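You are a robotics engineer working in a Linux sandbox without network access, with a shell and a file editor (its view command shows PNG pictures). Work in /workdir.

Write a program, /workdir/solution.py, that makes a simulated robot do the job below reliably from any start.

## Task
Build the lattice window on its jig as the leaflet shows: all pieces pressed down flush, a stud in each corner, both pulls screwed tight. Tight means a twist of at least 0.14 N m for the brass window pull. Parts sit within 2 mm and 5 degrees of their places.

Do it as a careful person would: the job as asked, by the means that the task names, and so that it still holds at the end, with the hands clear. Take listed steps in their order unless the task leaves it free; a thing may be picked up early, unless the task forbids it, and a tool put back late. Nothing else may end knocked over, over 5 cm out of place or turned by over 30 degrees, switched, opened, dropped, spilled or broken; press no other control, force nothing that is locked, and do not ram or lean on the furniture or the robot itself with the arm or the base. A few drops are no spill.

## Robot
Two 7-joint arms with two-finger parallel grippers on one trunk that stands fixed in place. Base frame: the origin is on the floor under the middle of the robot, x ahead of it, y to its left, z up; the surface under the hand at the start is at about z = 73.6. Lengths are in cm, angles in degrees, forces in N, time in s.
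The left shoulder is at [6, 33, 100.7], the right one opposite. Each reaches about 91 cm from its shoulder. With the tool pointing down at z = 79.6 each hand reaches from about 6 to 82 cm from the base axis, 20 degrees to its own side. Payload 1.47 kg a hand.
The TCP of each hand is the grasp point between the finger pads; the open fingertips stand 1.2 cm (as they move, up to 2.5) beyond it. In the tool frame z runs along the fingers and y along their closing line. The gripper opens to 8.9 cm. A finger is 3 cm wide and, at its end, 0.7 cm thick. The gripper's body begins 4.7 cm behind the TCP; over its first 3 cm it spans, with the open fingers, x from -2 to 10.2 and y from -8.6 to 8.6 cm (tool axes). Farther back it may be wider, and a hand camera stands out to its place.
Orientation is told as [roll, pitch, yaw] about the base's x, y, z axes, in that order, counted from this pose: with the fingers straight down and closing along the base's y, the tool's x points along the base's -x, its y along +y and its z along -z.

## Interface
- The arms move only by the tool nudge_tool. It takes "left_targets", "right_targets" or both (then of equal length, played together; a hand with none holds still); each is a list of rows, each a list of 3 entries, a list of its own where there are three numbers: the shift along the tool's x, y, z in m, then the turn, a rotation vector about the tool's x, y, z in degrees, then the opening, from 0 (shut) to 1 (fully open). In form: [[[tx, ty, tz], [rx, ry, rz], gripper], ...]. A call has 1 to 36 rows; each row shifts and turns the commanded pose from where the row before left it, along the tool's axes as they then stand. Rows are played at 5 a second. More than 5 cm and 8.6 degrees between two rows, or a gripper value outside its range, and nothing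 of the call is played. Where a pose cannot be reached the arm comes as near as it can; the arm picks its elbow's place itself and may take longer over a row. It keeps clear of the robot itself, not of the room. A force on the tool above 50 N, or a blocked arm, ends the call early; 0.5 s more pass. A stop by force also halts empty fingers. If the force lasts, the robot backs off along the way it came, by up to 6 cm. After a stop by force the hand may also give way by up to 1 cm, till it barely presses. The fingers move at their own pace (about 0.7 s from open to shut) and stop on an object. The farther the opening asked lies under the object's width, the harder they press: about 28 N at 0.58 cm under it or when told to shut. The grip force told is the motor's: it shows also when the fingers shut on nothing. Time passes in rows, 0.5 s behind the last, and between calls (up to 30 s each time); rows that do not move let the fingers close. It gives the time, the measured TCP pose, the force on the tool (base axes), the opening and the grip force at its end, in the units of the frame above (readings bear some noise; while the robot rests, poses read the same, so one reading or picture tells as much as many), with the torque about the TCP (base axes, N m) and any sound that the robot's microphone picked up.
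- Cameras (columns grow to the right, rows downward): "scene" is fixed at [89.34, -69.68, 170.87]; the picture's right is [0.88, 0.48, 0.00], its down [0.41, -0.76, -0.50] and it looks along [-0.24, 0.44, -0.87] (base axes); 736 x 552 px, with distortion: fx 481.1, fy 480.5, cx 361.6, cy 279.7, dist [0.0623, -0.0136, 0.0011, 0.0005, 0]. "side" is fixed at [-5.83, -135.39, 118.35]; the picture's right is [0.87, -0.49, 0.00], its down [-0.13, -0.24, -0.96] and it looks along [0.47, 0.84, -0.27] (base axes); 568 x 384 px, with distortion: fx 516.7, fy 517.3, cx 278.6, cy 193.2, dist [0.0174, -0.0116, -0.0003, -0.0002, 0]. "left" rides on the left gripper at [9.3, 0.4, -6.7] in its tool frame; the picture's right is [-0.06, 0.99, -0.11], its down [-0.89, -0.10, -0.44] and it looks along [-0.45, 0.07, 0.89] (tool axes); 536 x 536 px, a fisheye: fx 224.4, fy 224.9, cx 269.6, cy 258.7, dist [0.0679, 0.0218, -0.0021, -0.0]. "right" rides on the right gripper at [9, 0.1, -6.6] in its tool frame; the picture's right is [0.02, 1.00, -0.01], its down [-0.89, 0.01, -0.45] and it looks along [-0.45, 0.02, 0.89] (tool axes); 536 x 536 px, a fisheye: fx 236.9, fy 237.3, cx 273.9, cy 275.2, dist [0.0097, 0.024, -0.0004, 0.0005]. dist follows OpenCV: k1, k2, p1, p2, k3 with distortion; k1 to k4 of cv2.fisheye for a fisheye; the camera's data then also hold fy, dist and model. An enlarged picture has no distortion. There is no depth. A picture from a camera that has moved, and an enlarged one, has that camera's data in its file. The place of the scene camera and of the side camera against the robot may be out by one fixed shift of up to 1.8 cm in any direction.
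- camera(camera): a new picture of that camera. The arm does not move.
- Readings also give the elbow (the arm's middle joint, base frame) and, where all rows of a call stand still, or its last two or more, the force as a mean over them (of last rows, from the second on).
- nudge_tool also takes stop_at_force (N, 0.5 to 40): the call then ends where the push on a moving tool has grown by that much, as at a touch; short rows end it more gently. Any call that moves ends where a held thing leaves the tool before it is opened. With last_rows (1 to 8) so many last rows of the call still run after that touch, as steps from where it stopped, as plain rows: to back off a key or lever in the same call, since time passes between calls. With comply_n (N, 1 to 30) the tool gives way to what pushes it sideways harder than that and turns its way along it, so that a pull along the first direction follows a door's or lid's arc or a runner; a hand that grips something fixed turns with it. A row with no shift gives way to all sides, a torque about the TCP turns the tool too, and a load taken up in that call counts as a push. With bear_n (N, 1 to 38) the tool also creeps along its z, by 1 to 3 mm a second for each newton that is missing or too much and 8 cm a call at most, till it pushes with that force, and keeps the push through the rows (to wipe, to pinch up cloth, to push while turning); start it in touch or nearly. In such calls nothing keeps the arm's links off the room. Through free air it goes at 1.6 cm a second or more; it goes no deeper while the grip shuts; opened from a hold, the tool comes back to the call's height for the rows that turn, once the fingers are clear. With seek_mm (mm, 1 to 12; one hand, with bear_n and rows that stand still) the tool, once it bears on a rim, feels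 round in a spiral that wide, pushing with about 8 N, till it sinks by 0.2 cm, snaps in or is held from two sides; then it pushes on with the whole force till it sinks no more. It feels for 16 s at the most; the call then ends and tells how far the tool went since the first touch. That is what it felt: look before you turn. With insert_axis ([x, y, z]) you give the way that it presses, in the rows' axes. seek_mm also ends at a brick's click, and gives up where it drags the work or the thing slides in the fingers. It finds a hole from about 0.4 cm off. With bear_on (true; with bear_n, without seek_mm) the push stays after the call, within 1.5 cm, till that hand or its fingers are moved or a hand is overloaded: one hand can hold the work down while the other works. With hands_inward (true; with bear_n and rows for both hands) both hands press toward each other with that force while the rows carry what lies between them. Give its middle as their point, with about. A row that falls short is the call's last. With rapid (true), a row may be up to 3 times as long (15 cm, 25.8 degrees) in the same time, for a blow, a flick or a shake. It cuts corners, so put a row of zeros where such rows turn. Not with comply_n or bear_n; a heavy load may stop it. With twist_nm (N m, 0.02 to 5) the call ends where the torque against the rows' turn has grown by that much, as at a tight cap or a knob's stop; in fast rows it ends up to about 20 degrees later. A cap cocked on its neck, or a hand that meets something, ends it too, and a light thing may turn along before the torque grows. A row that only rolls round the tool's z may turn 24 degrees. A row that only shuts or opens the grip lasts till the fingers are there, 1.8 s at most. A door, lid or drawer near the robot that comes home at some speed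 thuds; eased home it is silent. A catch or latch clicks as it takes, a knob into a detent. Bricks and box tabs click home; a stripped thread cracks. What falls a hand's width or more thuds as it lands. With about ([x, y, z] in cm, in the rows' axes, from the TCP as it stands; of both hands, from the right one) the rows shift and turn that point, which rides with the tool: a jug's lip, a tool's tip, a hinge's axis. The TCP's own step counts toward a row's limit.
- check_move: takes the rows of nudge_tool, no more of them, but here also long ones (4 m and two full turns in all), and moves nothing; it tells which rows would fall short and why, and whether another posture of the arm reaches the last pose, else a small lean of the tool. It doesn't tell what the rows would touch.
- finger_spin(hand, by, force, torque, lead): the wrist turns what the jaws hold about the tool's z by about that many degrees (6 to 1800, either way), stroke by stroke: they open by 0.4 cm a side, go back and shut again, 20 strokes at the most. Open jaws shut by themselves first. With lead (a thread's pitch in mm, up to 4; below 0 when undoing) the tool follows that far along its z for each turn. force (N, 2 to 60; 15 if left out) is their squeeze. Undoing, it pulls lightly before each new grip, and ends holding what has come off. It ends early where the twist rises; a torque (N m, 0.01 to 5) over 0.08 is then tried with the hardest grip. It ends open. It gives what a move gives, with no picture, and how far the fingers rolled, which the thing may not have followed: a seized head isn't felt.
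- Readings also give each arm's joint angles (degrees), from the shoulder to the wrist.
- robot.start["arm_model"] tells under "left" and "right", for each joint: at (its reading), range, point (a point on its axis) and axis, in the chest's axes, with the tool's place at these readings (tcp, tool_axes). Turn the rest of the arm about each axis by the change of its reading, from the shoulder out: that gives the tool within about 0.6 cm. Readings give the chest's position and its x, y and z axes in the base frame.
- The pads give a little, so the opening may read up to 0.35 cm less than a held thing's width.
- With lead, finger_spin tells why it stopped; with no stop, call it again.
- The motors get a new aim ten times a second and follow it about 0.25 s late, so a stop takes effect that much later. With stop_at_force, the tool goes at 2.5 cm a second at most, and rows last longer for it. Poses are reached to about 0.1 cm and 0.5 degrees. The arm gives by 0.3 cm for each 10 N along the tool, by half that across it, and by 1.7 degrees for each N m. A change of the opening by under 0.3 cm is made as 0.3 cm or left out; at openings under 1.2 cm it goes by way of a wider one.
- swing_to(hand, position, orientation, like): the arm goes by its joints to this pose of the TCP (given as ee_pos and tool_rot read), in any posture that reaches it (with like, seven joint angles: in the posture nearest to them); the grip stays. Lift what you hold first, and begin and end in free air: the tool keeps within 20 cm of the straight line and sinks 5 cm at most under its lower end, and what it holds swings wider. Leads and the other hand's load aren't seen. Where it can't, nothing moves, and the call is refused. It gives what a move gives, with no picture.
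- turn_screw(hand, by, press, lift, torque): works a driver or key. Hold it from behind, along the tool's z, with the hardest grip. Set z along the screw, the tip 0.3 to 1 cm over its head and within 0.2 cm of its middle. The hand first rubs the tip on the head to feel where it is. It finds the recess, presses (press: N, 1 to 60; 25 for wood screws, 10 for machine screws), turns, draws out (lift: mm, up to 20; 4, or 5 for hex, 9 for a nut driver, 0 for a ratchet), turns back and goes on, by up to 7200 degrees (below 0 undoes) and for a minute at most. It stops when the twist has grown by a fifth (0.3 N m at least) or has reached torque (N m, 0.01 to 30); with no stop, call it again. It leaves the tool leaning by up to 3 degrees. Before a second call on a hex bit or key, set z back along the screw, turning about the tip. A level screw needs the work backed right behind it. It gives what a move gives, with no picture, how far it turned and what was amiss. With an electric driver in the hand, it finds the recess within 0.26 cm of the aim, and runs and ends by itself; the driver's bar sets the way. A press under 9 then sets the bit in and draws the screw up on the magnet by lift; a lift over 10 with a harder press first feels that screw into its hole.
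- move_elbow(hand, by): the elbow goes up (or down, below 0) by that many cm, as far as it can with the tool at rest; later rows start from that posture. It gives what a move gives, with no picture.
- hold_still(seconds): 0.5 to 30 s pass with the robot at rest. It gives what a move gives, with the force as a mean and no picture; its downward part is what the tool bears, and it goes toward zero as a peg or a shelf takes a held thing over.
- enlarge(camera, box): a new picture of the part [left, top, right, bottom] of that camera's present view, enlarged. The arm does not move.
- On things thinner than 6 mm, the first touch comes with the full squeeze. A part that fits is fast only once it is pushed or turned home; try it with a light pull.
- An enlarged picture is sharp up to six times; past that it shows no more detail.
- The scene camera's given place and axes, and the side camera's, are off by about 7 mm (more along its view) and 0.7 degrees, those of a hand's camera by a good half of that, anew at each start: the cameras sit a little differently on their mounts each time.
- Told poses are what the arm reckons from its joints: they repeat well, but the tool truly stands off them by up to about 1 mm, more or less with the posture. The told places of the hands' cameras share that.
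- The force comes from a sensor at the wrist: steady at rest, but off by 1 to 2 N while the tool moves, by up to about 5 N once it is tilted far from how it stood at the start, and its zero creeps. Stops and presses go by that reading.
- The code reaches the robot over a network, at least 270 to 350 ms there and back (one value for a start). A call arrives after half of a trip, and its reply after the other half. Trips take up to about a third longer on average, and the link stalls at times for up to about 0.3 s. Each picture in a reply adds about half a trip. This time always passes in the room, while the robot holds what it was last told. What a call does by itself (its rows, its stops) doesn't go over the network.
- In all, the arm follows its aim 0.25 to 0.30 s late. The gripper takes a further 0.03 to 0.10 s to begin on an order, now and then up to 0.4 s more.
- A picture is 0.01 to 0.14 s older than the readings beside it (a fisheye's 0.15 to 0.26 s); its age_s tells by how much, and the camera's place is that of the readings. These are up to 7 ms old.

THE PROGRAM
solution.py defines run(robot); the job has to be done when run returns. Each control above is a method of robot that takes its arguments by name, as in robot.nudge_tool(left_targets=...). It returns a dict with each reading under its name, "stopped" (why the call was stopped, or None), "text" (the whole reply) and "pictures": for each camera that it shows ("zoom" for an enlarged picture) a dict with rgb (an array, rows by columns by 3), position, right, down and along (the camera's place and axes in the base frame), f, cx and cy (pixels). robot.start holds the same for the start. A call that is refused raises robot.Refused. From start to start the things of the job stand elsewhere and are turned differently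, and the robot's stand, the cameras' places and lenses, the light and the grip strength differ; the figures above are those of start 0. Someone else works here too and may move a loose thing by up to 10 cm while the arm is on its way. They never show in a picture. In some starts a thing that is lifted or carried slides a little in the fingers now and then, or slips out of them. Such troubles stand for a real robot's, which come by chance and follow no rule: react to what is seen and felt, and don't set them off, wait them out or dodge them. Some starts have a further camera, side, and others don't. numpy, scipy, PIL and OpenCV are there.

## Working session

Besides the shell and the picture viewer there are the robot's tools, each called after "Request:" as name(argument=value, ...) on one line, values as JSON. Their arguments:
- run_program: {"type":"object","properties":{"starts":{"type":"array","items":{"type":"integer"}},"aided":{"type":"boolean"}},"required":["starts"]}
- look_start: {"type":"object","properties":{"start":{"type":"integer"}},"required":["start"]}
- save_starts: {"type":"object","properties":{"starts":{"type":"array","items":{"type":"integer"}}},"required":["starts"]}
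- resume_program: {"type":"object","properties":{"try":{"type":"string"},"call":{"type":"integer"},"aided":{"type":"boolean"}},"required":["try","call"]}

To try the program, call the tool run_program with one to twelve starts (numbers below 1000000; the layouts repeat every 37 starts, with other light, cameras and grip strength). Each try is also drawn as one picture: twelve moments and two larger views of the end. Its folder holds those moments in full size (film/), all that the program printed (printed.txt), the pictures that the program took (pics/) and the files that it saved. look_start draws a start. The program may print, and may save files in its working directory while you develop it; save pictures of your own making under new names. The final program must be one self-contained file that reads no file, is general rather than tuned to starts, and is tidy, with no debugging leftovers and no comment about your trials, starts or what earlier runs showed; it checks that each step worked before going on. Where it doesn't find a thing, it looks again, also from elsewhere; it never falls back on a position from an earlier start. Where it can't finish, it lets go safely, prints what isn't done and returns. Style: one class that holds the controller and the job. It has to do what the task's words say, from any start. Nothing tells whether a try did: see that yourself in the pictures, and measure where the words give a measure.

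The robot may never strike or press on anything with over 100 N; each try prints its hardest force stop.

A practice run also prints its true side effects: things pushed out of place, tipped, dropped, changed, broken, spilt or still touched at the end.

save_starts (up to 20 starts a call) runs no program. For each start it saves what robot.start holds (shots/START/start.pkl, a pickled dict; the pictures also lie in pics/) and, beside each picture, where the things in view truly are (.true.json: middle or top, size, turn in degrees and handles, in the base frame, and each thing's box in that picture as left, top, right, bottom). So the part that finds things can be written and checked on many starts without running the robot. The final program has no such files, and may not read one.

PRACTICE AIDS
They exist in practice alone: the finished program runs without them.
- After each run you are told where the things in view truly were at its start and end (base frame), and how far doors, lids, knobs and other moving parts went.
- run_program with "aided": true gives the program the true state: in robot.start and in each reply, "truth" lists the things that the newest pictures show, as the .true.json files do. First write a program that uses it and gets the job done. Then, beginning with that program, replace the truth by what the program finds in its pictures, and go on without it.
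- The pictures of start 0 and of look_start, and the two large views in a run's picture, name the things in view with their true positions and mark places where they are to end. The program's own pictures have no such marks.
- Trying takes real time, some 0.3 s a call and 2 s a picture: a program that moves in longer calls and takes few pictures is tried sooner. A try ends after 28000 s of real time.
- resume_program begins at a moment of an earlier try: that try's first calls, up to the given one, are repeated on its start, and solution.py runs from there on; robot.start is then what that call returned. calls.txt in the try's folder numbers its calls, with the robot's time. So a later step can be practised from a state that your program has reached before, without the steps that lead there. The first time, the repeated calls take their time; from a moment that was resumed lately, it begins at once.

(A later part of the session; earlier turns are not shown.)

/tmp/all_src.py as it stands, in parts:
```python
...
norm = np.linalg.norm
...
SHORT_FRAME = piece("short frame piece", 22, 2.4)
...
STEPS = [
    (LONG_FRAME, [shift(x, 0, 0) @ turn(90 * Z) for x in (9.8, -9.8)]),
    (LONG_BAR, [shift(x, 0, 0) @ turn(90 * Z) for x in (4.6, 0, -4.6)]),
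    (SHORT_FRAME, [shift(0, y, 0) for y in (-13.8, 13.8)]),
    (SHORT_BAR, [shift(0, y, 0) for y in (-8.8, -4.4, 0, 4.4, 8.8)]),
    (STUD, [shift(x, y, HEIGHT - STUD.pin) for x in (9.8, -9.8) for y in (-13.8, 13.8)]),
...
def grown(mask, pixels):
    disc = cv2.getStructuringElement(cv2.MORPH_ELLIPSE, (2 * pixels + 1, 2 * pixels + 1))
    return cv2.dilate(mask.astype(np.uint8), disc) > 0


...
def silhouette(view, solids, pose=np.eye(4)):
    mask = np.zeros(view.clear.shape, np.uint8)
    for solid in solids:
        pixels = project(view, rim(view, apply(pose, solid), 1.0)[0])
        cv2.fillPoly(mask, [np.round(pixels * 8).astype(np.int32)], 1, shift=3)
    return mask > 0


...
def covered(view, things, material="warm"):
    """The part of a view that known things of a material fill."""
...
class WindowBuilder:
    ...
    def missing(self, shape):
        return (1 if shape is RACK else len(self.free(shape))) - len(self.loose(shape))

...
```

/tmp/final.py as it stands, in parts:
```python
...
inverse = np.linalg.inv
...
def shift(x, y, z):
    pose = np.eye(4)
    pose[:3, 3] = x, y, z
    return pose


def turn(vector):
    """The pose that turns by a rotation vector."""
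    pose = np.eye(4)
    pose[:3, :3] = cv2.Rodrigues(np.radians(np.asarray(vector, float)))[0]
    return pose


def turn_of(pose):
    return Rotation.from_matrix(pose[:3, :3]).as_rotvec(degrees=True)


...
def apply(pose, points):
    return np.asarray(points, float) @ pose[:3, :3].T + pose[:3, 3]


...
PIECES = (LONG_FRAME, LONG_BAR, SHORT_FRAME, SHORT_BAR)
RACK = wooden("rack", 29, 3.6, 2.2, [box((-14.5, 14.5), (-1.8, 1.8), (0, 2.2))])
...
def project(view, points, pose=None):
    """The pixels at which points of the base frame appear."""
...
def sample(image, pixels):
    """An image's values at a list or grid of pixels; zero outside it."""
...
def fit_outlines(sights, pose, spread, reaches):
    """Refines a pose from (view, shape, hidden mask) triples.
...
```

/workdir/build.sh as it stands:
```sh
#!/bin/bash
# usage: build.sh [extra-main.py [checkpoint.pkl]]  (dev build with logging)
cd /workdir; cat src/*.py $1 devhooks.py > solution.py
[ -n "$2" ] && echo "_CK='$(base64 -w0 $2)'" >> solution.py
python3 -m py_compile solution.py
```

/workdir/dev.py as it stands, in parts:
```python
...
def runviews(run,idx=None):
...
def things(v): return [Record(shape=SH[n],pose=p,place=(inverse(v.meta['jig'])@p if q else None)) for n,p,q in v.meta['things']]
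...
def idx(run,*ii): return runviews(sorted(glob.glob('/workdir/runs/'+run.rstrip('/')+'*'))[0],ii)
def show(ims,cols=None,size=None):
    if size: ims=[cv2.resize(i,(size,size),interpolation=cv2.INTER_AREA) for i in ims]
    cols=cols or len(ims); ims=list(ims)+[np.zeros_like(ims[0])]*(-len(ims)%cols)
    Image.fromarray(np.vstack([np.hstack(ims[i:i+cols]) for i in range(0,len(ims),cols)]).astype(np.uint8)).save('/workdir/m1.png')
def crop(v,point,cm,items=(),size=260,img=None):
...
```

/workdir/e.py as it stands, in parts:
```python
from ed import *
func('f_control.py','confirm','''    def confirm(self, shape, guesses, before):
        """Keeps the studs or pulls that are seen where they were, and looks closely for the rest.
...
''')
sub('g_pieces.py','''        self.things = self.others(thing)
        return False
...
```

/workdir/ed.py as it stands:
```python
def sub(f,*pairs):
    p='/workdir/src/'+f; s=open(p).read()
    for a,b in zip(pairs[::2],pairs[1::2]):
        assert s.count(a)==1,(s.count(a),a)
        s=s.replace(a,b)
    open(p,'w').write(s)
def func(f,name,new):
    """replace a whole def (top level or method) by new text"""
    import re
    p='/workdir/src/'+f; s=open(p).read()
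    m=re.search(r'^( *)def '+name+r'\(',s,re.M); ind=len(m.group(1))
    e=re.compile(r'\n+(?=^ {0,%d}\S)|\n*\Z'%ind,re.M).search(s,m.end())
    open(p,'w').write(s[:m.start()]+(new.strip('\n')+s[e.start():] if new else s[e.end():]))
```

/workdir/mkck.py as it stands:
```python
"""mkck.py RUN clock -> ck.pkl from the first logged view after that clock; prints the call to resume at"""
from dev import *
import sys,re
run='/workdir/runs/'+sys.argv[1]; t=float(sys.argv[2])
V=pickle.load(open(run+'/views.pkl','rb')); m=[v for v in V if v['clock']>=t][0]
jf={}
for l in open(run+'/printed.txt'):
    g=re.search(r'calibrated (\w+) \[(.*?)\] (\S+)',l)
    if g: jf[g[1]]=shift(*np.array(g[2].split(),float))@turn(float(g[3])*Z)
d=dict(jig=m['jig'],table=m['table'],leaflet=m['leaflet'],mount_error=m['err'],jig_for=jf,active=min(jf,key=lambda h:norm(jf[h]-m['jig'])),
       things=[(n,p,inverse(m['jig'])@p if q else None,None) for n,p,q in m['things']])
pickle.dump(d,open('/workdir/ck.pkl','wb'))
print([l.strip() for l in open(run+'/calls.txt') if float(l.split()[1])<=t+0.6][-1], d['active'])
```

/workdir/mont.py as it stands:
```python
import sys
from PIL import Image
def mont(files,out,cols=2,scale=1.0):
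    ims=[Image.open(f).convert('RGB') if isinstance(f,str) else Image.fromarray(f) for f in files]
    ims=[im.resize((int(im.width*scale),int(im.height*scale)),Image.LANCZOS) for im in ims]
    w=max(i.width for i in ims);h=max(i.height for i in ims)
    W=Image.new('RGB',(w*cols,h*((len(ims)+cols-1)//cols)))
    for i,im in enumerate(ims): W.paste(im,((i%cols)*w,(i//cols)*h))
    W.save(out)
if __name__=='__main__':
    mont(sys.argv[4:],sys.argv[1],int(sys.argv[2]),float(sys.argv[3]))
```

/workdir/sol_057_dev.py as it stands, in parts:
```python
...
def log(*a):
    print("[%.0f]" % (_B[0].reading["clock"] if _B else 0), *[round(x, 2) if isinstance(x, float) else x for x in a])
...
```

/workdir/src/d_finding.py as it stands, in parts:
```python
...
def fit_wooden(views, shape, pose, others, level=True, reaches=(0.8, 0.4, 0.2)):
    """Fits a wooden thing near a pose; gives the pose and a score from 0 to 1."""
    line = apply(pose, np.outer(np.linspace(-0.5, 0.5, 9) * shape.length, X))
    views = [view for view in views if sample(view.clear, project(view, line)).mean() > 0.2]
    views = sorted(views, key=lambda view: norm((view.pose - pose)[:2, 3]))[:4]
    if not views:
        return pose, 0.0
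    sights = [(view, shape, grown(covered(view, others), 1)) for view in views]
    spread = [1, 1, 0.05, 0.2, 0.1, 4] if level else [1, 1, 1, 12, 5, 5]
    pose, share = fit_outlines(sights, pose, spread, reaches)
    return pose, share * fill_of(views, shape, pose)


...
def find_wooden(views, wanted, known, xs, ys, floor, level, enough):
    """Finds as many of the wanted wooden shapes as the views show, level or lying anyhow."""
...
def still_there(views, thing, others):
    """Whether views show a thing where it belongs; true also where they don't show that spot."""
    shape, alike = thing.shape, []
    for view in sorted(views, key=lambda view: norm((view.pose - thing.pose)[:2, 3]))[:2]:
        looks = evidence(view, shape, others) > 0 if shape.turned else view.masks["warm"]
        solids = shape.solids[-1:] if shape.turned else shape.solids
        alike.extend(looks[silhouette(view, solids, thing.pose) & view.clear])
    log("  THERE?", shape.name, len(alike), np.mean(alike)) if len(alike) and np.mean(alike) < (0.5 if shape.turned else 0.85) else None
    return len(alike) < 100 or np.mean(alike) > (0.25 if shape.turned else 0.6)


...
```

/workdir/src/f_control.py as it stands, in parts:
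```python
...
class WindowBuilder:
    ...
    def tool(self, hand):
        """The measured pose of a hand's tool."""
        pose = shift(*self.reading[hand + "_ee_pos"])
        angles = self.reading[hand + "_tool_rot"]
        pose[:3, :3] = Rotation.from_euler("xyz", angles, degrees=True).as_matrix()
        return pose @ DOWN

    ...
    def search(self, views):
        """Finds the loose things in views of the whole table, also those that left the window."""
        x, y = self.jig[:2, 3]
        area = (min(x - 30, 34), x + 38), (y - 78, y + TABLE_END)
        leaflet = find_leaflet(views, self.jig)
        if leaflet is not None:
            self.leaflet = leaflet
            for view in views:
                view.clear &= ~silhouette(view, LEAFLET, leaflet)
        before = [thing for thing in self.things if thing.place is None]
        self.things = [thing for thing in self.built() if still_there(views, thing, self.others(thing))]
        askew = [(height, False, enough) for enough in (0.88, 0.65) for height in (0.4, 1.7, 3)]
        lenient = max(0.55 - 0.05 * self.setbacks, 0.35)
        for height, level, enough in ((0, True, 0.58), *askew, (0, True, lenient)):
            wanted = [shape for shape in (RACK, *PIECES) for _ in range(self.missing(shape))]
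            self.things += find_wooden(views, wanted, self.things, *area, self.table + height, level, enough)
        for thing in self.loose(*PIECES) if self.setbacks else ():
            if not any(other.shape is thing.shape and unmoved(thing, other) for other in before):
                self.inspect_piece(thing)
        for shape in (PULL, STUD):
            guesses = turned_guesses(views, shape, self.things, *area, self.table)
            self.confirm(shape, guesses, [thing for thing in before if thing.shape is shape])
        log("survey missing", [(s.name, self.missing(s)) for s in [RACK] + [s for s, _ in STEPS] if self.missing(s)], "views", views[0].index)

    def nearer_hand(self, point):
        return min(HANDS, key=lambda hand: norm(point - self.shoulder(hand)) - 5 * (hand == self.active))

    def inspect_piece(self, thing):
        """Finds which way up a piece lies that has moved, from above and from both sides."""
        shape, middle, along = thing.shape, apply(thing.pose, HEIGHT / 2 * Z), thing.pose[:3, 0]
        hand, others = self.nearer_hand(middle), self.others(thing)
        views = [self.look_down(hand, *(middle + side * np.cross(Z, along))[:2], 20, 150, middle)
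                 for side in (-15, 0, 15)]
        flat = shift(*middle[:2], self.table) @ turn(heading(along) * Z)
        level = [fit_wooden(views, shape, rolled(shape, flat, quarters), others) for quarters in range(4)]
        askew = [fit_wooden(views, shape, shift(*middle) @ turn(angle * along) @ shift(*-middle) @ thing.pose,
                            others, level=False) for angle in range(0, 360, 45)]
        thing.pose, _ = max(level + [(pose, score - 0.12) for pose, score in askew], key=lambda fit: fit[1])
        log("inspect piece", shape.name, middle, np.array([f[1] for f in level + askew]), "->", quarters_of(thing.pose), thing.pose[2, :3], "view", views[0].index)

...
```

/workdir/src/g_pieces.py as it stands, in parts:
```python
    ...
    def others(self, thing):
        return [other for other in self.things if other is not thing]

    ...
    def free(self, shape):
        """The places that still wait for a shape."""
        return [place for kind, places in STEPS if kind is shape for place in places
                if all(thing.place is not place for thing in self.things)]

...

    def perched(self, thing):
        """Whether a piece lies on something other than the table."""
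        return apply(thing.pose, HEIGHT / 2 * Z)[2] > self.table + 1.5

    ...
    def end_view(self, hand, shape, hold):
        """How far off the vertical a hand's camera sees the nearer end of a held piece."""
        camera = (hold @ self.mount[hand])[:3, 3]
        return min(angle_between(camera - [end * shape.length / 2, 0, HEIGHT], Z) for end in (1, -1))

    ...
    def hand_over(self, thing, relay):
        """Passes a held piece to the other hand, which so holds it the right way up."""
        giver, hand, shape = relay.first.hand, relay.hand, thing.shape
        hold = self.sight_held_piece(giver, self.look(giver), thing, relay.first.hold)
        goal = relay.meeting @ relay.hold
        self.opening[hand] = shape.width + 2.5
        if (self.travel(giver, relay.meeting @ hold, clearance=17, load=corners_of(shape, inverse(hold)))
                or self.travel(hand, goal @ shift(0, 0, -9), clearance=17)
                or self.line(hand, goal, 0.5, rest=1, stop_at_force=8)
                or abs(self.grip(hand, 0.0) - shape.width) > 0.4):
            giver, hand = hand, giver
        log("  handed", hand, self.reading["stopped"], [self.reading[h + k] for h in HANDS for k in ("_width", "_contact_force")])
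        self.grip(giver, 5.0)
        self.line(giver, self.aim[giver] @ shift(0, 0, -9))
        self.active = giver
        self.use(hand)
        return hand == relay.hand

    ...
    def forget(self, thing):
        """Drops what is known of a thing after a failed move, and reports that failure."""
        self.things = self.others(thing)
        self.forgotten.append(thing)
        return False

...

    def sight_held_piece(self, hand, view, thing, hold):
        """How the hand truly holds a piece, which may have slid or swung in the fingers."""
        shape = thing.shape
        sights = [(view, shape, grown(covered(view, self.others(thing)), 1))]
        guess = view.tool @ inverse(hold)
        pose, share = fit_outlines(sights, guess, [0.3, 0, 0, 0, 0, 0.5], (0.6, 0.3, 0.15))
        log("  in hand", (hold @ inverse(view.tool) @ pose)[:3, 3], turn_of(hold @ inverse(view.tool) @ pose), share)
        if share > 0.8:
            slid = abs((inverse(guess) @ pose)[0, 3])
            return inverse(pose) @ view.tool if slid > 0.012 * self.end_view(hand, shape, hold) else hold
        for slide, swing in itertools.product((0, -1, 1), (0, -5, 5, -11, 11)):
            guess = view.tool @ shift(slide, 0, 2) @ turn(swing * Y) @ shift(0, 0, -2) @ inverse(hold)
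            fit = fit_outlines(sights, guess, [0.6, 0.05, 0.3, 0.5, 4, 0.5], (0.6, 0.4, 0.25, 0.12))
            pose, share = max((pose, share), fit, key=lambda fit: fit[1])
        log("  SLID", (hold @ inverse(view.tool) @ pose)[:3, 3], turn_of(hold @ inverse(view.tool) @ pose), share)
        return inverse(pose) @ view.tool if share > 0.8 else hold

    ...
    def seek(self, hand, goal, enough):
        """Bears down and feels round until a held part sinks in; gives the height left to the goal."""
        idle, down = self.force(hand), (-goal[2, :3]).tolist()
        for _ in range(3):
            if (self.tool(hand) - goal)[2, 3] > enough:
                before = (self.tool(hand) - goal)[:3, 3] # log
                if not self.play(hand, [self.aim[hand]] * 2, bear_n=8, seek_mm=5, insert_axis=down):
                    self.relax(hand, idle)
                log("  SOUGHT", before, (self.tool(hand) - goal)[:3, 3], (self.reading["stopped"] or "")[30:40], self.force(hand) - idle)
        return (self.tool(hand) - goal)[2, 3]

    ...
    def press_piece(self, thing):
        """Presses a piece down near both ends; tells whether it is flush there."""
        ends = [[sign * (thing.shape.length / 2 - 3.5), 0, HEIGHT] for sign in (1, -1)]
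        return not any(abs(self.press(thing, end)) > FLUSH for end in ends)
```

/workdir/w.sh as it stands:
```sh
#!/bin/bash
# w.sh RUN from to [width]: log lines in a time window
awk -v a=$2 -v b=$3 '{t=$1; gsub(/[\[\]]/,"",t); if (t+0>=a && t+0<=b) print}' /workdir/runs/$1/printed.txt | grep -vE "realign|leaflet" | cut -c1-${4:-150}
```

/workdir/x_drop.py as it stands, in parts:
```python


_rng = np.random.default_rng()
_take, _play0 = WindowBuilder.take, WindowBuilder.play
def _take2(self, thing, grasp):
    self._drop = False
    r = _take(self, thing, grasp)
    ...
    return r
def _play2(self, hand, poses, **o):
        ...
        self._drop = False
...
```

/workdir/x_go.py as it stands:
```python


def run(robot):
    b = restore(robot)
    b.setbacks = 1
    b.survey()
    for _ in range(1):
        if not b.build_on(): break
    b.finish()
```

```bash
cd /workdir && python3 - <<'EOF'
import glob,re,numpy as np
S=[]
for f in sorted(glob.glob('runs/05[03579]_*/printed.txt')):
    L=[l for l in open(f) if l.strip()]
    for i,l in enumerate(L):
        m=re.match(r'\[(\d+)\]   in hand \[(.*?)\] \[(.*?)\] ([\d.]+)\n',l)
        if m:
            S.append(float(m[4]))
            if 0.75<float(m[4])<0.93: print(f[5:17],l.strip()[:70],'|',L[i+1].strip()[7:70] if 'SLID' in L[i+1] else '')
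print(len(S),np.histogram(S,[0,.5,.7,.8,.85,.9,.95,.98,1.01]))
EOF
```

```text
050_start22/ [993]   in hand [ 0.08 -0.01 -0.04] [-0.06 -0.26 -0.  ] 0.85 | 
050_start22/ [1052]   in hand [ 0.04  0.01 -0.07] [-0.05  0.25  0.  ] 0.79 | 
050_start22/ [1100]   in hand [ 0.02  0.03 -0.04] [-0.27  0.06  0.  ] 0.88 | 
050_start23/ [1084]   in hand [ 0.24  0.01 -0.01] [ 0.04  1.62 -0.  ] 0.84 | 
050_start23/ [1191]   in hand [ 0.06 -0.02 -0.01] [-0.05  0.42  0.  ] 0.84 | 
050_start26/ [1034]   in hand [-0.64 -0.   -0.05] [0.09 0.27 0.  ] 0.77 | 
050_start26/ [1119]   in hand [ 0.06 -0.01 -0.01] [-0.14  0.8  -0.  ] 0.85 | 
050_start26/ [1269]   in hand [ 0.21  0.   -0.07] [-0.02  1.12  0.  ] 0.85 | 
050_start26/ [1709]   in hand [ 0.21 -0.    0.05] [-0.   -1.45 -0.  ] 0.82 | 
050_start57/ [1137]   in hand [ 0.11 -0.   -0.03] [ 0.02  0.04 -0.  ] 0.78 | 
050_start58/ [548]   in hand [-0.05  0.   -0.  ] [-0.    0.    0.08] 0.83 | 
050_start58/ [769]   in hand [-0.01 -0.   -0.  ] [ 0.    0.   -0.27] 0.87 | 
050_start59/ [534]   in hand [ 0.05 -0.    0.  ] [0.   0.   0.19] 0.91 | 
050_start60/ [961]   in hand [-0.02  0.01 -0.01] [ 0.01 -0.07 -0.  ] 0.83 | 
050_start61/ [903]   in hand [ 0.15 -0.05 -0.02] [ 0.09  0.45 -0.  ] 0.88 | 
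050_start61/ [958]   in hand [ 0.04 -0.03 -0.06] [-0.    1.37 -0.  ] 0.9 | 
050_start61/ [1057]   in hand [ 0.06 -0.01 -0.01] [ 0.07 -1.3  -0.  ] 0.82 | 
050_start62/ [1006]   in hand [ 0.12 -0.03 -0.01] [-0.01 -0.2  -0.  ] 0.9 | 
050_start63/ [1127]   in hand [ 0.11  0.03 -0.04] [-0.08  3.46  0.  ] 0.91 | 
050_start63/ [1421]   in hand [0.08 0.04 0.01] [ 0.02 -1.3   0.  ] 0.8 | 
050_start76/ [642]   in hand [-0.16 -0.   -0.  ] [ 0.    0.   -0.13] 0.88 | 
050_start76/ [900]   in hand [-0.01 -0.    0.  ] [ 0.  -0.  -0.3] 0.76 |  SLID [ 0.13 -0.02 -0.09] [ 0.06 -1.66 -0.13] 1.0
050_start76/ [996]   in hand [-0.07  0.05 -0.01] [-0.09 -1.42 -0.  ] 0.84 | 
050_start76/ [1048]   in hand [-0.04  0.04 -0.04] [-0.32  1.6   0.  ] 0.84 | 
050_start76/ [1150]   in hand [ 0.04  0.01 -0.08] [0.07 0.36 0.  ] 0.91 | 
050_start79/ [1054]   in hand [ 0.03 -0.    0.01] [-0.24  1.69  0.  ] 0.88 | 
053_start59/ [670]   in hand [-0.02  0.   -0.  ] [-0.   -0.   -0.23] 0.77 |  SLID [-0.01  0.04 -0.57] [-0.01  2.   -0.14] 0.96
053_start59/ [795]   in hand [-0.01 -0.   -0.  ] [ 0. -0.  0.] 0.81 | 
053_start84/ [296]   in hand [ 0.13 -0.   -0.  ] [ 0.    0.   -0.36] 0.89 | 
053_start84/ [675]   in hand [ 0.07  0.   -0.  ] [-0.   -0.   -0.41] 0.9 | 
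053_start85/ [1156]   in hand [ 0.06 -0.   -0.  ] [ 0.   -0.   -0.06] 0.88 | 
053_start86/ [580]   in hand [ 0.11  0.   -0.  ] [-0.    0.   -0.17] 0.79 |  SLID [ 0.05  0.02 -0.21] [-0.07  1.87 -0.1 ] 1.0
053_start88/ [891]   in hand [-0.03  0.    0.  ] [-0.    0.    0.18] 0.85 | 
055_start93/ [327]   in hand [-0.05 -0.   -0.  ] [ 0.    0.   -0.44] 0.89 | 
055_start96/ [208]   in hand [-0.01  0.    0.  ] [-0.   -0.    0.28] 0.91 | 
055_start96/ [943]   in hand [ 0.19  0.   -0.  ] [-0.   -0.    0.17] 0.82 | 
057_start113 [674]   in hand [-0.07  0.    0.  ] [-0.    0.   -0.14] 0.9 | 
057_start114 [732]   in hand [-0.09  0.   -0.  ] [-0.    0.   -0.02] 0.79 |  SLID [0.   0.   0.04] [-0.    0.53  0.02] 1.0
057_start128 [560]   in hand [0. 0. 0.] [-0.  0. -0.] 0.92 | 
057_start59/ [294]   in hand [0.02 0.   0.  ] [-0.   -0.    0.23] 0.91 | 
059_start117 [582]   in hand [-0.  0.  0.] [-0.    0.   -0.02] 0.9 | 
059_start118 [474]   in hand [ 0.19 -0.    0.  ] [ 0.   -0.    0.62] 0.92 | 
059_start118 [599]   in hand [ 0.06  0.   -0.  ] [-0.    0.    0.18] 0.86 | 
059_start121 [1276]   in hand [-0.03 -0.    0.  ] [0.   0.   0.25] 0.9 | 
059_start121 [2132]   in hand [-0.05  0.    0.  ] [-0.    0.   -0.25] 0.9 | 
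059_start121 [2188]   in hand [0.05 0.   0.  ] [-0.    0.   -0.24] 0.87 | 
059_start122 [1111]   in hand [-0.16  0.   -0.  ] [-0.   0.   0.1] 0.91 | 
059_start122 [1234]   in hand [ 0.25  0.   -0.  ] [-0.   -0.   -0.25] 0.81 | 
059_start122 [1501]   in hand [-0.02  0.    0.  ] [ 0. -0. -0.] 0.78 |   SLID [-0.01 -0.    0.06] [-0.   -0.45 -0.05] 0.93
059_start123 [1509]   in hand [-0. -0.  0.] [ 0.   -0.   -0.27] 0.91 | 
754 (array([ 10,  30,  16,  12,  14,  39,  64, 569]), array([0.  , 0.5 , 0.7 , 0.8 , 0.85, 0.9 , 0.95, 0.98, 1.01]))
```

```bash
cd /workdir && cat > t22.py <<'EOF'
from dev import *
ims=[]
for run,first in (('059_start117',107),('059_start121',118)):
    V=idx(run,*range(first,first+3))
    m=V[0].meta; jig=m['jig']
    seat=jig@STEPS[2][1][0]
    for v in V: ims.append(crop(v,seat[:3,3],14,[(SHORT_FRAME.solids,seat)],size=480))
show(ims,3)
EOF
python3 t22.py
```

```text
(no output)
```

View /workdir/m1.png

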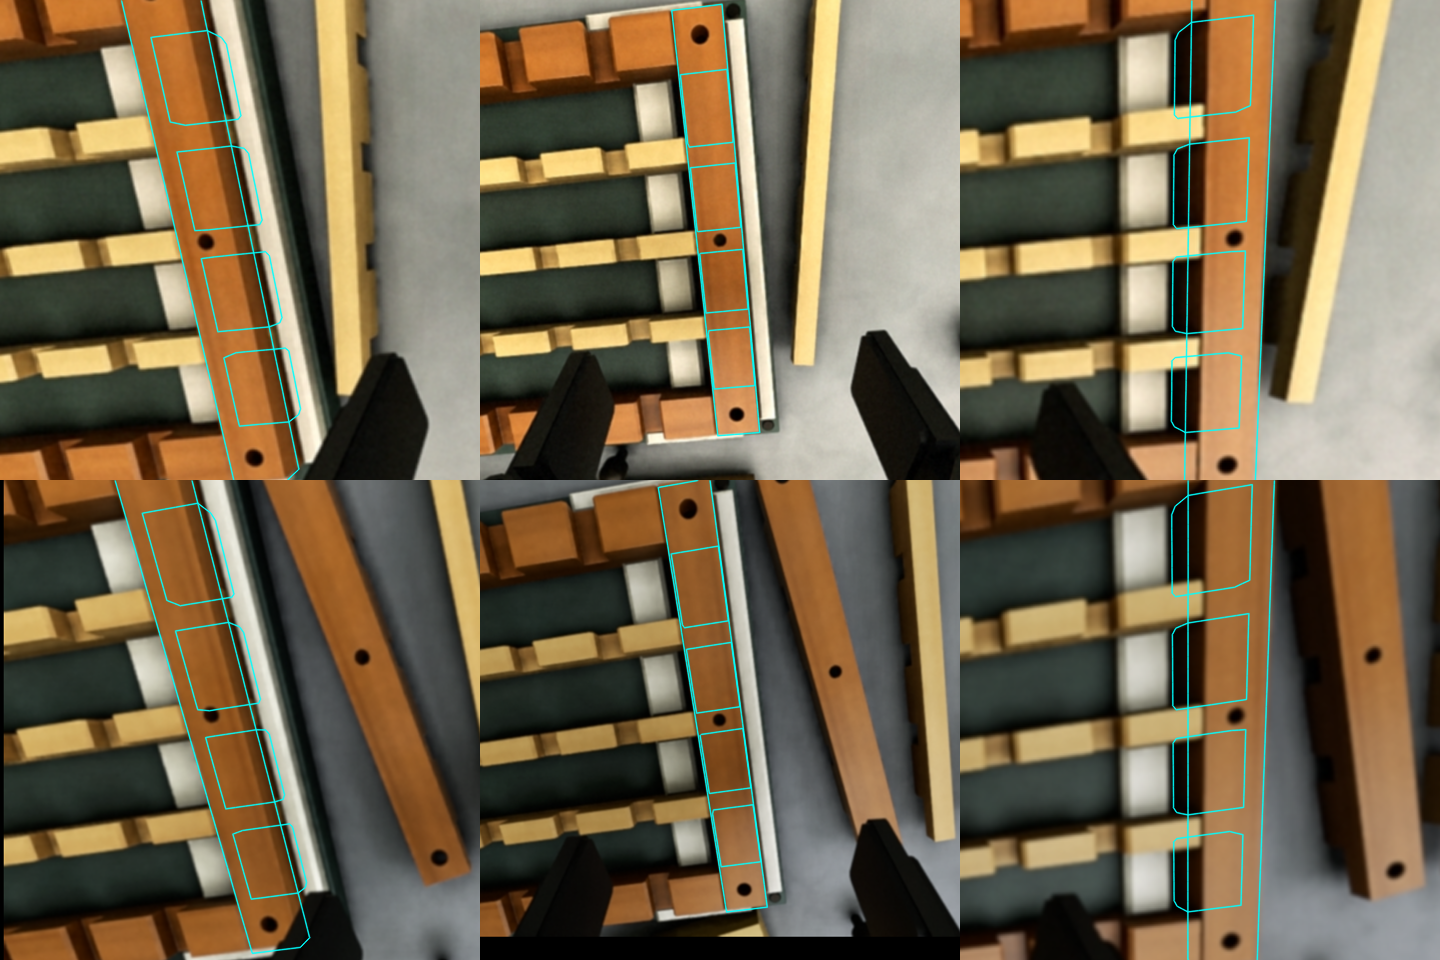

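```bash
cd /workdir && cat > t24.py <<'EOF'
from dev import *
import re,sys
def measure(views, thing, others):
    counts=np.zeros(3)
    for view in sorted(views, key=lambda view: norm((view.pose - thing.pose)[:2, 3]))[:4]:
        bare = view.clear & ~grown(covered(view, others), 2)
        inside = silhouette(view, thing.shape.solids, thing.pose)
        around = grown(inside, 12) & ~grown(inside, 2)
        wood = bare & view.masks["warm"]
        counts += (bare & inside).sum(), (wood & inside).sum(), (wood & around).sum()
    return counts[1:]/max(counts[0],1)
B=[];E=[]
for r in sorted(glob.glob('runs/059_*')):
    firsts=[int(x) for x in re.findall(r'survey missing.*views (\d+)',open(r+'/printed.txt').read())][1:8]
    for first in firsts:
        V=runviews(r,range(first,first+10)); T=things(V[-1]); jig=V[-1].meta['jig']
        for t in T:
            if t.place is not None and not t.shape.turned:
                B.append(measure(V,t,[o for o in T if o is not t]))
        for shape,places in STEPS[:4]:
            for p in places:
                if any(t.place is not None and t.shape is shape and norm((t.place-p)[:3,3])<.5 for t in T): continue
                m=measure(V,Record(shape=shape,pose=jig@p),T); E.append(m)
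                if m[0]>0.35: print(r[5:],first,int(V[0].meta['clock']),shape.name,p[:2,3],m)
print('built',len(B),np.percentile(B,[0,1,5,50,95,99,100],axis=0).T); print('empty',len(E),np.percentile(E,[50,90,95],axis=0).T)
EOF
python3 t24.py
```

```text
059_start117 51 371 long lattice bar [-4.6  0. ] [0.36 0.34]
059_start117 97 753 short frame piece [  0.  -13.8] [0.96 0.11]
059_start117 111 814 short frame piece [  0.  -13.8] [0.98 0.07]
059_start117 125 871 short frame piece [  0.  -13.8] [0.96 0.18]
059_start117 140 954 short frame piece [  0.  -13.8] [0.98 0.16]
059_start117 154 1014 short frame piece [  0.  -13.8] [0.98 0.1 ]
059_start118 51 397 long lattice bar [0. 0.] [0.94 0.15]
059_start118 87 655 long lattice bar [0. 0.] [0.96 0.1 ]
059_start119 48 313 long frame piece [-9.8  0. ] [0.94 0.07]
059_start119 63 396 long frame piece [-9.8  0. ] [0.87 0.16]
059_start119 136 1052 short lattice bar [ 0.  -4.4] [0.56 0.54]
059_start119 167 1370 short lattice bar [0.  4.4] [0.94 0.24]
059_start120 41 272 long frame piece [9.8 0. ] [0.99 0.  ]
059_start120 63 419 long lattice bar [-4.6  0. ] [0.73 0.21]
059_start121 108 800 short frame piece [  0.  -13.8] [0.98 0.  ]
059_start121 126 1100 short frame piece [  0.  -13.8] [0.99 1.78]
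059_start121 146 1358 short frame piece [  0.  -13.8] [1.   1.49]
059_start121 159 1430 short frame piece [  0.  -13.8] [0.74 0.04]
059_start122 77 444 long frame piece [9.8 0. ] [0.69 0.27]
059_start122 167 1162 short frame piece [  0.  -13.8] [0.46 0.27]
built 260 [[0.91 0.93 0.95 0.98 0.99 1.   1.  ]
 [0.   0.   0.   0.03 0.17 0.21 0.44]]
empty 364 [[0.02 0.18 0.44]
 [0.05 0.18 0.24]]
```

```bash
cd /workdir && cat > /tmp/e1.py <<'EOF'
from ed import *
func('d_finding.py','fill_of','''def nearest(views, pose, count):
    return sorted(views, key=lambda view: norm((view.pose - pose)[:2, 3]))[:count]


def fill_of(views, shape, pose, others=()):
    """The share of a shape's silhouette that shows wood, leaving out where other wood is known."""
    masks = [silhouette(view, shape.solids, pose) & view.clear & ~grown(covered(view, others), 2)
             for view in views]
    wood = sum((mask & view.masks["warm"]).sum() for view, mask in zip(views, masks))
    return wood / max(sum(mask.sum() for mask in masks), 50)
''')
sub('d_finding.py','''    views = [view for view in views if sample(view.clear, project(view, line)).mean() > 0.2]
    views = sorted(views, key=lambda view: norm((view.pose - pose)[:2, 3]))[:4]
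''','''    views = nearest([view for view in views if sample(view.clear, project(view, line)).mean() > 0.2], pose, 4)
''','for view in sorted(views, key=lambda view: norm((view.pose - thing.pose)[:2, 3]))[:2]:','for view in nearest(views, thing.pose, 2):')
sub('f_control.py','''        askew = [(height, False, enough) for enough in (0.88, 0.65) for height in (0.4, 1.7, 3)]
        lenient = max(0.55 - 0.05 * self.setbacks, 0.35)
        for height, level, enough in ((0, True, 0.58), *askew, (0, True, lenient)):
            wanted = [shape for shape in (RACK, *PIECES) for _ in range(self.missing(shape))]
            self.things += find_wooden(views, wanted, self.things, *area, self.table + height, level, enough)
''','''        self.search_wood(views, area, 0, 0.58)
        self.search_seats(views)
        for enough, height in itertools.product((0.88, 0.65), (0.4, 1.7, 3)):
            self.search_wood(views, area, height, enough)
        self.search_wood(views, area, 0, max(0.55 - 0.05 * self.setbacks, 0.35))
''','''    def nearer_hand(self, point):''','''    def search_wood(self, views, area, height, enough):
        """Adds missing wooden things that lie level on the table, or anyhow at a height over it."""
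        wanted = [shape for shape in (RACK, *PIECES) for _ in range(self.missing(shape))]
        found = find_wooden(views, wanted, self.things, *area, self.table + height, height == 0, enough)
        self.things += [thing for thing in found if not self.inside_jig(thing.shape, thing.pose)]

    def search_seats(self, views):
        """Adds missing pieces that have fallen into a free place, if they press down flush there."""
        for shape in PIECES:
            for place in self.free(shape):
                thing = Record(shape=shape, pose=self.jig @ place, place=place)
                fill = fill_of(nearest(views, thing.pose, 4), shape, thing.pose, self.things)
                if self.missing(shape) and fill > 0.88:
                    log("LODGED", shape.name, place[:2, 3], fill)
                    self.things.append(thing)
                    if not self.press_piece(thing):
                        self.forget(thing)

    def nearer_hand(self, point):''','''        thing.pose, _ = max(level + [(pose, score - 0.12) for pose, score in askew], key=lambda fit: fit[1])
''','''        fits = level + [(pose, score - 0.12) for pose, score in askew]
        thing.pose, _ = max(fits, key=lambda fit: fit[1] - self.inside_jig(shape, fit[0]))
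''')
sub('g_pieces.py','''    def perched(self, thing):''','''    def inside_jig(self, shape, pose):
        """Whether a pose is impossible, because it puts the middle of a shape into the jig's board."""
        x, y, z = apply(inverse(self.jig) @ pose, shape.height / 2 * Z)
        return abs(x) < 12 and abs(y) < 16 and z < 0.25

    def perched(self, thing):''','''            if (self.tool(hand) - goal)[2, 3] > enough:
                before''','''            offset = (self.tool(hand) - goal)[:3, 3]
            if offset[2] > enough and norm(offset[:2]) < 0.8:
                before''')
func('g_pieces.py','sight_held_piece','''    def sight_held_piece(self, hand, view, thing, hold):
        """How the hand truly holds a piece, which may have slid or swung in the fingers."""
        shape = thing.shape
        sights = [(view, shape, grown(covered(view, self.others(thing)), 1))]
        guess = view.tool @ inverse(hold)
        pose, share = fit_outlines(sights, guess, [0.3, 0, 0, 0, 0, 0.5], (0.6, 0.3, 0.15))
        log("  in hand", (hold @ inverse(view.tool) @ pose)[:3, 3], turn_of(hold @ inverse(view.tool) @ pose), share)
        slid = abs((inverse(guess) @ pose)[0, 3]) > 0.012 * self.end_view(hand, shape, hold)
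        fits = [(pose if slid and share > 0.8 else guess, max(share + 0.08, 0.8))]
        for slide, swing in itertools.product((0, -1, 1), (0, -5, 5, -11, 11)) if share < 0.88 else ():
            guess = view.tool @ shift(slide, 0, 2) @ turn(swing * Y) @ shift(0, 0, -2) @ inverse(hold)
            fits.append(fit_outlines(sights, guess, [0.6, 0.05, 0.3, 0.5, 4, 0.5], (0.6, 0.4, 0.25, 0.12)))
        pose, share = max(fits, key=lambda fit: fit[1])
        log("  SLID", (hold @ inverse(view.tool) @ pose)[:3, 3], turn_of(hold @ inverse(view.tool) @ pose), share) if len(fits) > 1 else None
        return inverse(pose) @ view.tool
''')
EOF
PYTHONPATH=/workdir python3 /tmp/e1.py; python3 final.py; grep -h SOUGHT runs/05[0357]_*/printed.txt | python3 -c "
import sys,re,numpy as np
for l in sys.stdin:
    a=np.array(re.findall(r'\[(.*?)\]',l)[1].split(),float)
    if np.hypot(*a[:2])>0.5: print(l.strip())
" | head -20
```

```text
2069 lines; long: []
unused globals []
unknown self attrs set()
[1254]   SOUGHT [ 0.53 -0.33  0.75] [ 0.99 -0.63  0.69]  [0.8 0.6 1.5]
[1274]   SOUGHT [ 0.99 -0.63  0.69] [ 1.32 -1.01  0.58]  [ 0.3  0.8 -0.1]
[1064]   SOUGHT [0.59 0.36 1.11] [ 0.57  0.17 -0.21]  it sank a [0.5 0.2 1.4]
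```

```bash
cd /workdir && ./w.sh 059_start118 1534 1990 170 | grep -v "elbow\|realign\|hole\|beside\|in hand\|SOUGHT"; echo; ./w.sh 059_start115 890 940 170| grep -v elbow; echo; ./w.sh 059_start123 120 260 170| grep -v elbow;  echo; ./w.sh 057_start116 120 260 170| grep -v elbow
```

```text
[1534] TESTDROP [-9.79 13.78  7.89]
[1534] SETBACK 1
[1587] inspect stud [54.33 19.99  0.7 ] [-0.56 -0.83 -0.04] 0.75 views 212 
[1587] survey missing [] views 202
[1587] move stud 0.64 from [ 49.84 -11.03  75.72] [0. 0. 1.] to [60.35 -7.71 75.49] [0. 0. 1.] 0.27 3.3
[1587] take stud right [0.  0.  1.4] 0 3.3
[1619]   closed  1.59 [ 0.   -0.02 -0.06]
[1638]   lowered [-0.04  0.04  0.06] of 1.23 [-0.6, 0.4, 0.3]
[1646]   press right [ -9.8  -13.8    3.25] pitch 0.0 proud -0.12 [-0.6, 0.3, 1.0] None
[1651] move stud 2.79 from [56.71 -0.42 75.72] [0. 0. 1.] to [59.38 19.9  75.59] [0. 0. 1.] 0.27 3.3
[1651] take stud left [-0.9  0.   1.4] 0 2.4
[1673]   seen [-0.33  0.06  0.  ] [0. 0. 0.] 0.63 True
[1679]   seen [-0.21  0.05  0.  ] [0. 0. 0.] 0.57 True
[1684]   closed  1.59 [-0.06 -0.04 -0.06]
[1701]   lowered [ 0.02 -0.01 -0.03] of 1.23 [-0.2, 0.0, 0.4]
[1709]   press left [-9.8  13.8   3.25] pitch 0.0 proud -0.1 [-0.6, -0.3, 1.9] None
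[1713] move stud 2.97 from [55.93 -8.19 75.72] [0. 0. 1.] to [78.8  20.68 75.36] [0. 0. 1.] 0.14 3.3
[1713] take stud left [ 0.02 -0.01  1.92] 15 3.3
[1722]   seen [-0.05  0.05  0.  ] [0. 0. 0.] 0.8 True
[1726]   seen [0.01 0.01 0.  ] [0. 0. 0.] 0.69 True
[1730]   closed  1.59 [-0.01 -0.09 -0.02]
[1754]   lowered [ 0.05 -0.02  0.01] of 1.36 [-0.1, -0.2, 0.2]
[1763]   press left [ 9.8  13.8   3.25] pitch 20.0 proud -0.09 [-0.3, -0.4, 2.2] None
[1767] move stud 19.82 from [54.33 19.99 74.53] [-0.56 -0.83 -0.04] to [72.71 29.32 74.55] [-0.5  -0.87  0.  ] 0.04 4.0
[1767] take stud left [ 0.6  -0.17  1.91] 0 3.4
[1771]   seen [ 0.01 -0.02  0.  ] [-0.  0. -0.] 0.66 True
[1777]   seen [0.06 0.   0.  ] [-0.  0. -0.] 0.53 True
[1783]   closed  3.35 [ 0.02 -0.05  0.03]
[1785] SETBACK 1
[1838] inspect stud [54.08 19.93  0.74] [-0.94 -0.34 -0.01] 0.8 views 239 
[1838] survey missing [] views 229
[1838] move stud 20.21 from [54.08 19.93 74.51] [-0.94 -0.34 -0.01] to [72.71 29.32 74.51] [-0.5  -0.87  0.  ] 0.0 3.5
[1838] take stud left [0.61 0.28 1.15] 0 2.5
[1843]   seen [-0.06 -0.06  0.  ] [-0.  0. -0.] 0.73 True
[1850]   seen [0.08 0.04 0.  ] [-0.  0. -0.] 0.63 True
[1855]   closed  2.43 [ 0.03 -0.01  0.01]
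[1857] SETBACK 2
[1907] inspect stud [54.11 19.88  0.76] [-1.    0.01 -0.05] 0.71 views 254 ALT
[1907] survey missing [] views 244
[1907] move stud 20.72 from [54.11 19.88 74.53] [-1.    0.01 -0.05] to [63.59 28.49 74.7 ] [-0.5   0.87  0.  ] 0.19 3.3
[1907] take stud left [0.68 0.   1.16] 2 3.3
[1912]   seen [0.05 0.   0.  ] [-0. -0. -0.] 0.7 True
[1918]   seen [-0.09 -0.05  0.  ] [-0. -0. -0.] 0.56 True
[1922]   closed  1.57 [-0.01  0.06 -0.04]
[1934]   lowered [-0.01 -0.01 -0.08] of 1.31 [-0.3, -0.6, 0.6]
[1947] inspect stud [62.61 30.14  0.7 ] [-0.47  0.88 -0.08] 0.88 views 259 ALT
[1951] move stud 17.37 from [62.61 30.14 74.54] [-0.47  0.88 -0.08] to [66.71 25.61 74.62] [-0.5   0.87  0.  ] 0.11 3.3
[1951] take stud left [0.6  0.   2.05] 0 3.3
[1970]   closed  1.57 [ 0.05 -0.03  0.04]
[1980]   lowered [ 0.03 -0.11  0.01] of 1.39 [0.2, 0.1, 0.4]

[898] inspect stud [ 76.21 -28.72   0.66] [ 0.99 -0.14  0.04] 0.69 views 117 ALT
[908] inspect stud [ 65.65 -28.12   0.73] [-0.97 -0.04 -0.25] 0.65 views 120 
[921] inspect stud [ 73.49 -28.28   0.7 ] [-0.99 -0.04 -0.11] 0.62 views 123 
[934] inspect stud [ 59.81 -28.33   0.66] [-1.   -0.09 -0.02] 0.45 views 126 ALT
[934] DOUBTFUL stud [56.51 -0.41 73.82] 0.69
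[934] survey missing [] views 92
[934] plan short frame piece 0.28 [  0.  -13.8   0. ] 0
[934] take short frame piece right [-2.3   0.    0.75] 0 3.5

[132] inspect pull [65.61 15.69  3.64] [0. 0. 1.] 0.95 views 20 
[145] inspect pull [ 82.33 -69.23   3.88] [ 0.  0. -1.] 0.27 views 23 
[155] inspect stud [ 59.92 -27.3    2.06] [0. 0. 1.] 0.95 views 26 
[170] inspect stud [52.22 21.85  2.07] [0. 0. 1.] 0.95 views 29 
[186] inspect stud [43.91  9.29  2.05] [0. 0. 1.] 0.96 views 32 
[196] inspect stud [53.52  3.69  2.06] [0. 0. 1.] 0.94 views 35 
[196] survey missing [('pull', 1)] views 7
[244] inspect pull [ 52.3  -27.63   0.86] [-0. -0. -1.] 0.95 views 48 
[244] survey missing [] views 38
[244] move pull 5.05 from [65.61 15.69 77.49] [0. 0. 1.] to [48.55 -0.51 75.38] [0. 0. 1.] 0 4.2
[244] take pull left [0.  0.  1.6] 0 4.2

[130] inspect pull [ 61.49 -18.62   3.74] [0. 0. 1.] 0.95 views 17 
[140] inspect pull [ 59.27 -25.31   1.25] [-0.68 -0.71  0.2 ] 0.12 views 20 
[150] inspect stud [ 34.89 -11.46   2.14] [0. 0. 1.] 0.96 views 23 
[165] inspect stud [39.59 17.3   2.12] [0. 0. 1.] 0.95 views 26 
[176] inspect stud [ 35.03 -17.41   2.06] [0. 0. 1.] 0.95 views 29 
[190] inspect stud [56.03 11.64  2.06] [0. 0. 1.] 0.91 views 32 
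[190] survey missing [('pull', 1)] views 7
[252] inspect pull [ 67.6  -21.87   2.06] [ 0.  0. -1.] 0.94 views 45 
[252] survey missing [] views 35
[252] move pull 5.02 from [ 61.49 -18.62  78.42] [0. 0. 1.] to [39.44  0.52 76.35] [0. 0. 1.] 0 4.2
[252] take pull right [0.  0.  1.6] 0 4.2
```

```bash
cd /workdir && python3 mkck.py 059_start117 752; ./build.sh x_go.py ck.pkl
```

```text
436 751.3 s nudge_tool right
```

Request:
resume_program(try="059_start117", call=436, aided=true)

```text
start 117: the program ran to its end; ended at 877 s after 76 calls; force stops 0; side effects: none; picture: runs/060_start117/film.png
truly, at the start (base frame, cm): long frame piece middle [61.2, -41.0, 75.4], turned 35.0 degrees; long frame piece middle [52.6, 29.9, 75.4], turned 1.0 degrees; long lattice bar middle [55.0, 37.1, 75.4], turned -4.0 degrees; long lattice bar middle [55.8, 49.9, 75.4], turned 2.0 degrees; long lattice bar middle [58.7, 42.8, 75.4], turned 3.0 degrees; short frame piece middle [49.3, 22.5, 75.4], turned -167.0 degrees; short frame piece middle [55.8, -24.3, 75.4], turned -2.0 degrees; short lattice bar middle [60.1, -57.8, 75.4], turned -7.0 degrees; short lattice bar middle [55.2, -31.4, 75.4], turned -4.0 degrees; short lattice bar middle [35.7, -23.7, 75.4], turned -83.0 degrees; short lattice bar middle [61.6, -17.4, 75.4], turned -6.0 degrees; short lattice bar middle [42.3, -34.6, 75.4], turned -75.0 degrees; iron corner stud middle [55.9, 21.6, 75.9], turned -140.0 degrees; iron corner stud middle [35.4, 18.5, 75.9], turned -22.0 degrees; iron corner stud middle [35.8, -2.3, 75.9], turned -140.0 degrees; iron corner stud middle [44.7, -4.2, 75.9], turned -70.0 degrees
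truly, at the end (base frame, cm): long frame piece middle [48.2, 1.7, 76.6], turned 91.0 degrees; long frame piece middle [67.9, 2.1, 76.6], turned -89.0 degrees; long lattice bar middle [53.5, 1.8, 76.6], turned -89.0 degrees; long lattice bar middle [58.1, 1.9, 76.6], turned -89.0 degrees; long lattice bar middle [62.7, 2.0, 76.6], turned -89.0 degrees; short frame piece middle [57.8, 15.7, 76.6], turned -179.0 degrees; short frame piece middle [58.3, -11.9, 76.6], turned 1.0 degrees; short lattice bar middle [60.1, -57.8, 75.4], turned -7.0 degrees; short lattice bar middle [55.2, -31.4, 75.4], turned -4.0 degrees; short lattice bar middle [35.7, -23.7, 75.4], turned -83.0 degrees; short lattice bar middle [57.9, 10.7, 76.6], turned 1.0 degrees; short lattice bar middle [42.3, -34.6, 75.4], turned -75.0 degrees; iron corner stud middle [55.6, 21.5, 75.9], turned -141.0 degrees; iron corner stud middle [35.4, 18.5, 75.9], turned -22.0 degrees; iron corner stud middle [35.8, -2.3, 75.9], turned -140.0 degrees; iron corner stud middle [44.7, -4.2, 75.9], turned -70.0 degrees
[754]   coarse
[758]   coarse
[761]   coarse
[765]   coarse
[767]   elbow right [68.5, -6.8, -63.9, 134.8, -19.4, 24.3, 19.5] -> [68.5, -6.8, -63.9, 134.9, -19.4, 24.3, 19.5] 
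[768]   elbow right [68.5, -6.8, -63.9, 134.9, -19.4, 24.3, 19.5] -> [68.5, -6.8, -63.9, 134.8, -19.4, 24.3, 19.5] 
[769]   elbow right [68.5, -6.8, -63.9, 134.8, -19.4, 24.3, 19.5] -> [68.5, -6.8, -63.9, 134.9, -19.4, 24.3, 19.5] 
[771]   coarse
[774]   elbow right [57.6, -24.5, -77.7, 135.9, -30.4, 28.6, 0.0] -> [50.3, -16.4, -70.9, 137.0, -14.0, 25.6, -11.8] 
[775]   elbow right [50.3, -16.4, -70.9, 137.0, -14.0, 25.6, -11.8] -> [40.5, -11.3, -61.0, 137.3, -2.0, 24.8, -20.6] 
[776]   elbow right [40.5, -11.3, -61.0, 137.3, -2.0, 24.8, -20.6] -> [40.6, -11.4, -61.1, 137.3, -2.1, 24.8, -20.5] 
[787]   coarse
[793] leaflet 0.38 79.17 -1.2 10.5
[793]   wood short frame piece [87.84 20.21 74.52] 10.11 [0.18]
[793]   wood short frame piece [ 58.71 -12.    74.46] 0.82 [0.54]
[793]   wood short frame piece [ 59.84 -30.9   74.49] 160.72 [0.05]
[793] LODGED short frame piece [  0.  -13.8] 0.96
[811] survey missing [] views 0
[811] plan short lattice bar 0.37 [0.  8.8 0. ] 0
[811] take short lattice bar right [-2.3   0.    0.75] 0 2.8
[831]   closed  1.2 [ 0.05 -0.   -0.02]
[836]   in hand [ 0.04  0.   -0.  ] [-0.    0.   -0.64] 1.0
[836]   jig seen [-0.04  0.02  0.03] [ 0.07  0.01 -0.  ] 0.78
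[848]   SOUGHT [-0.    0.11  1.55] [-0.05 -0.02 -0.02]  it sank a [ 0.  -0.2  1.8]
[848]   lowered left -0.02 [-0.05 -0.02] [-0.2, -0.5, 2.3] None
Not built in: 4 x short lattice bar, 4 x stud, 2 x pull.
```

```bash
cd /workdir; ./build.sh x_drop.py
```

```text
(no output)
```

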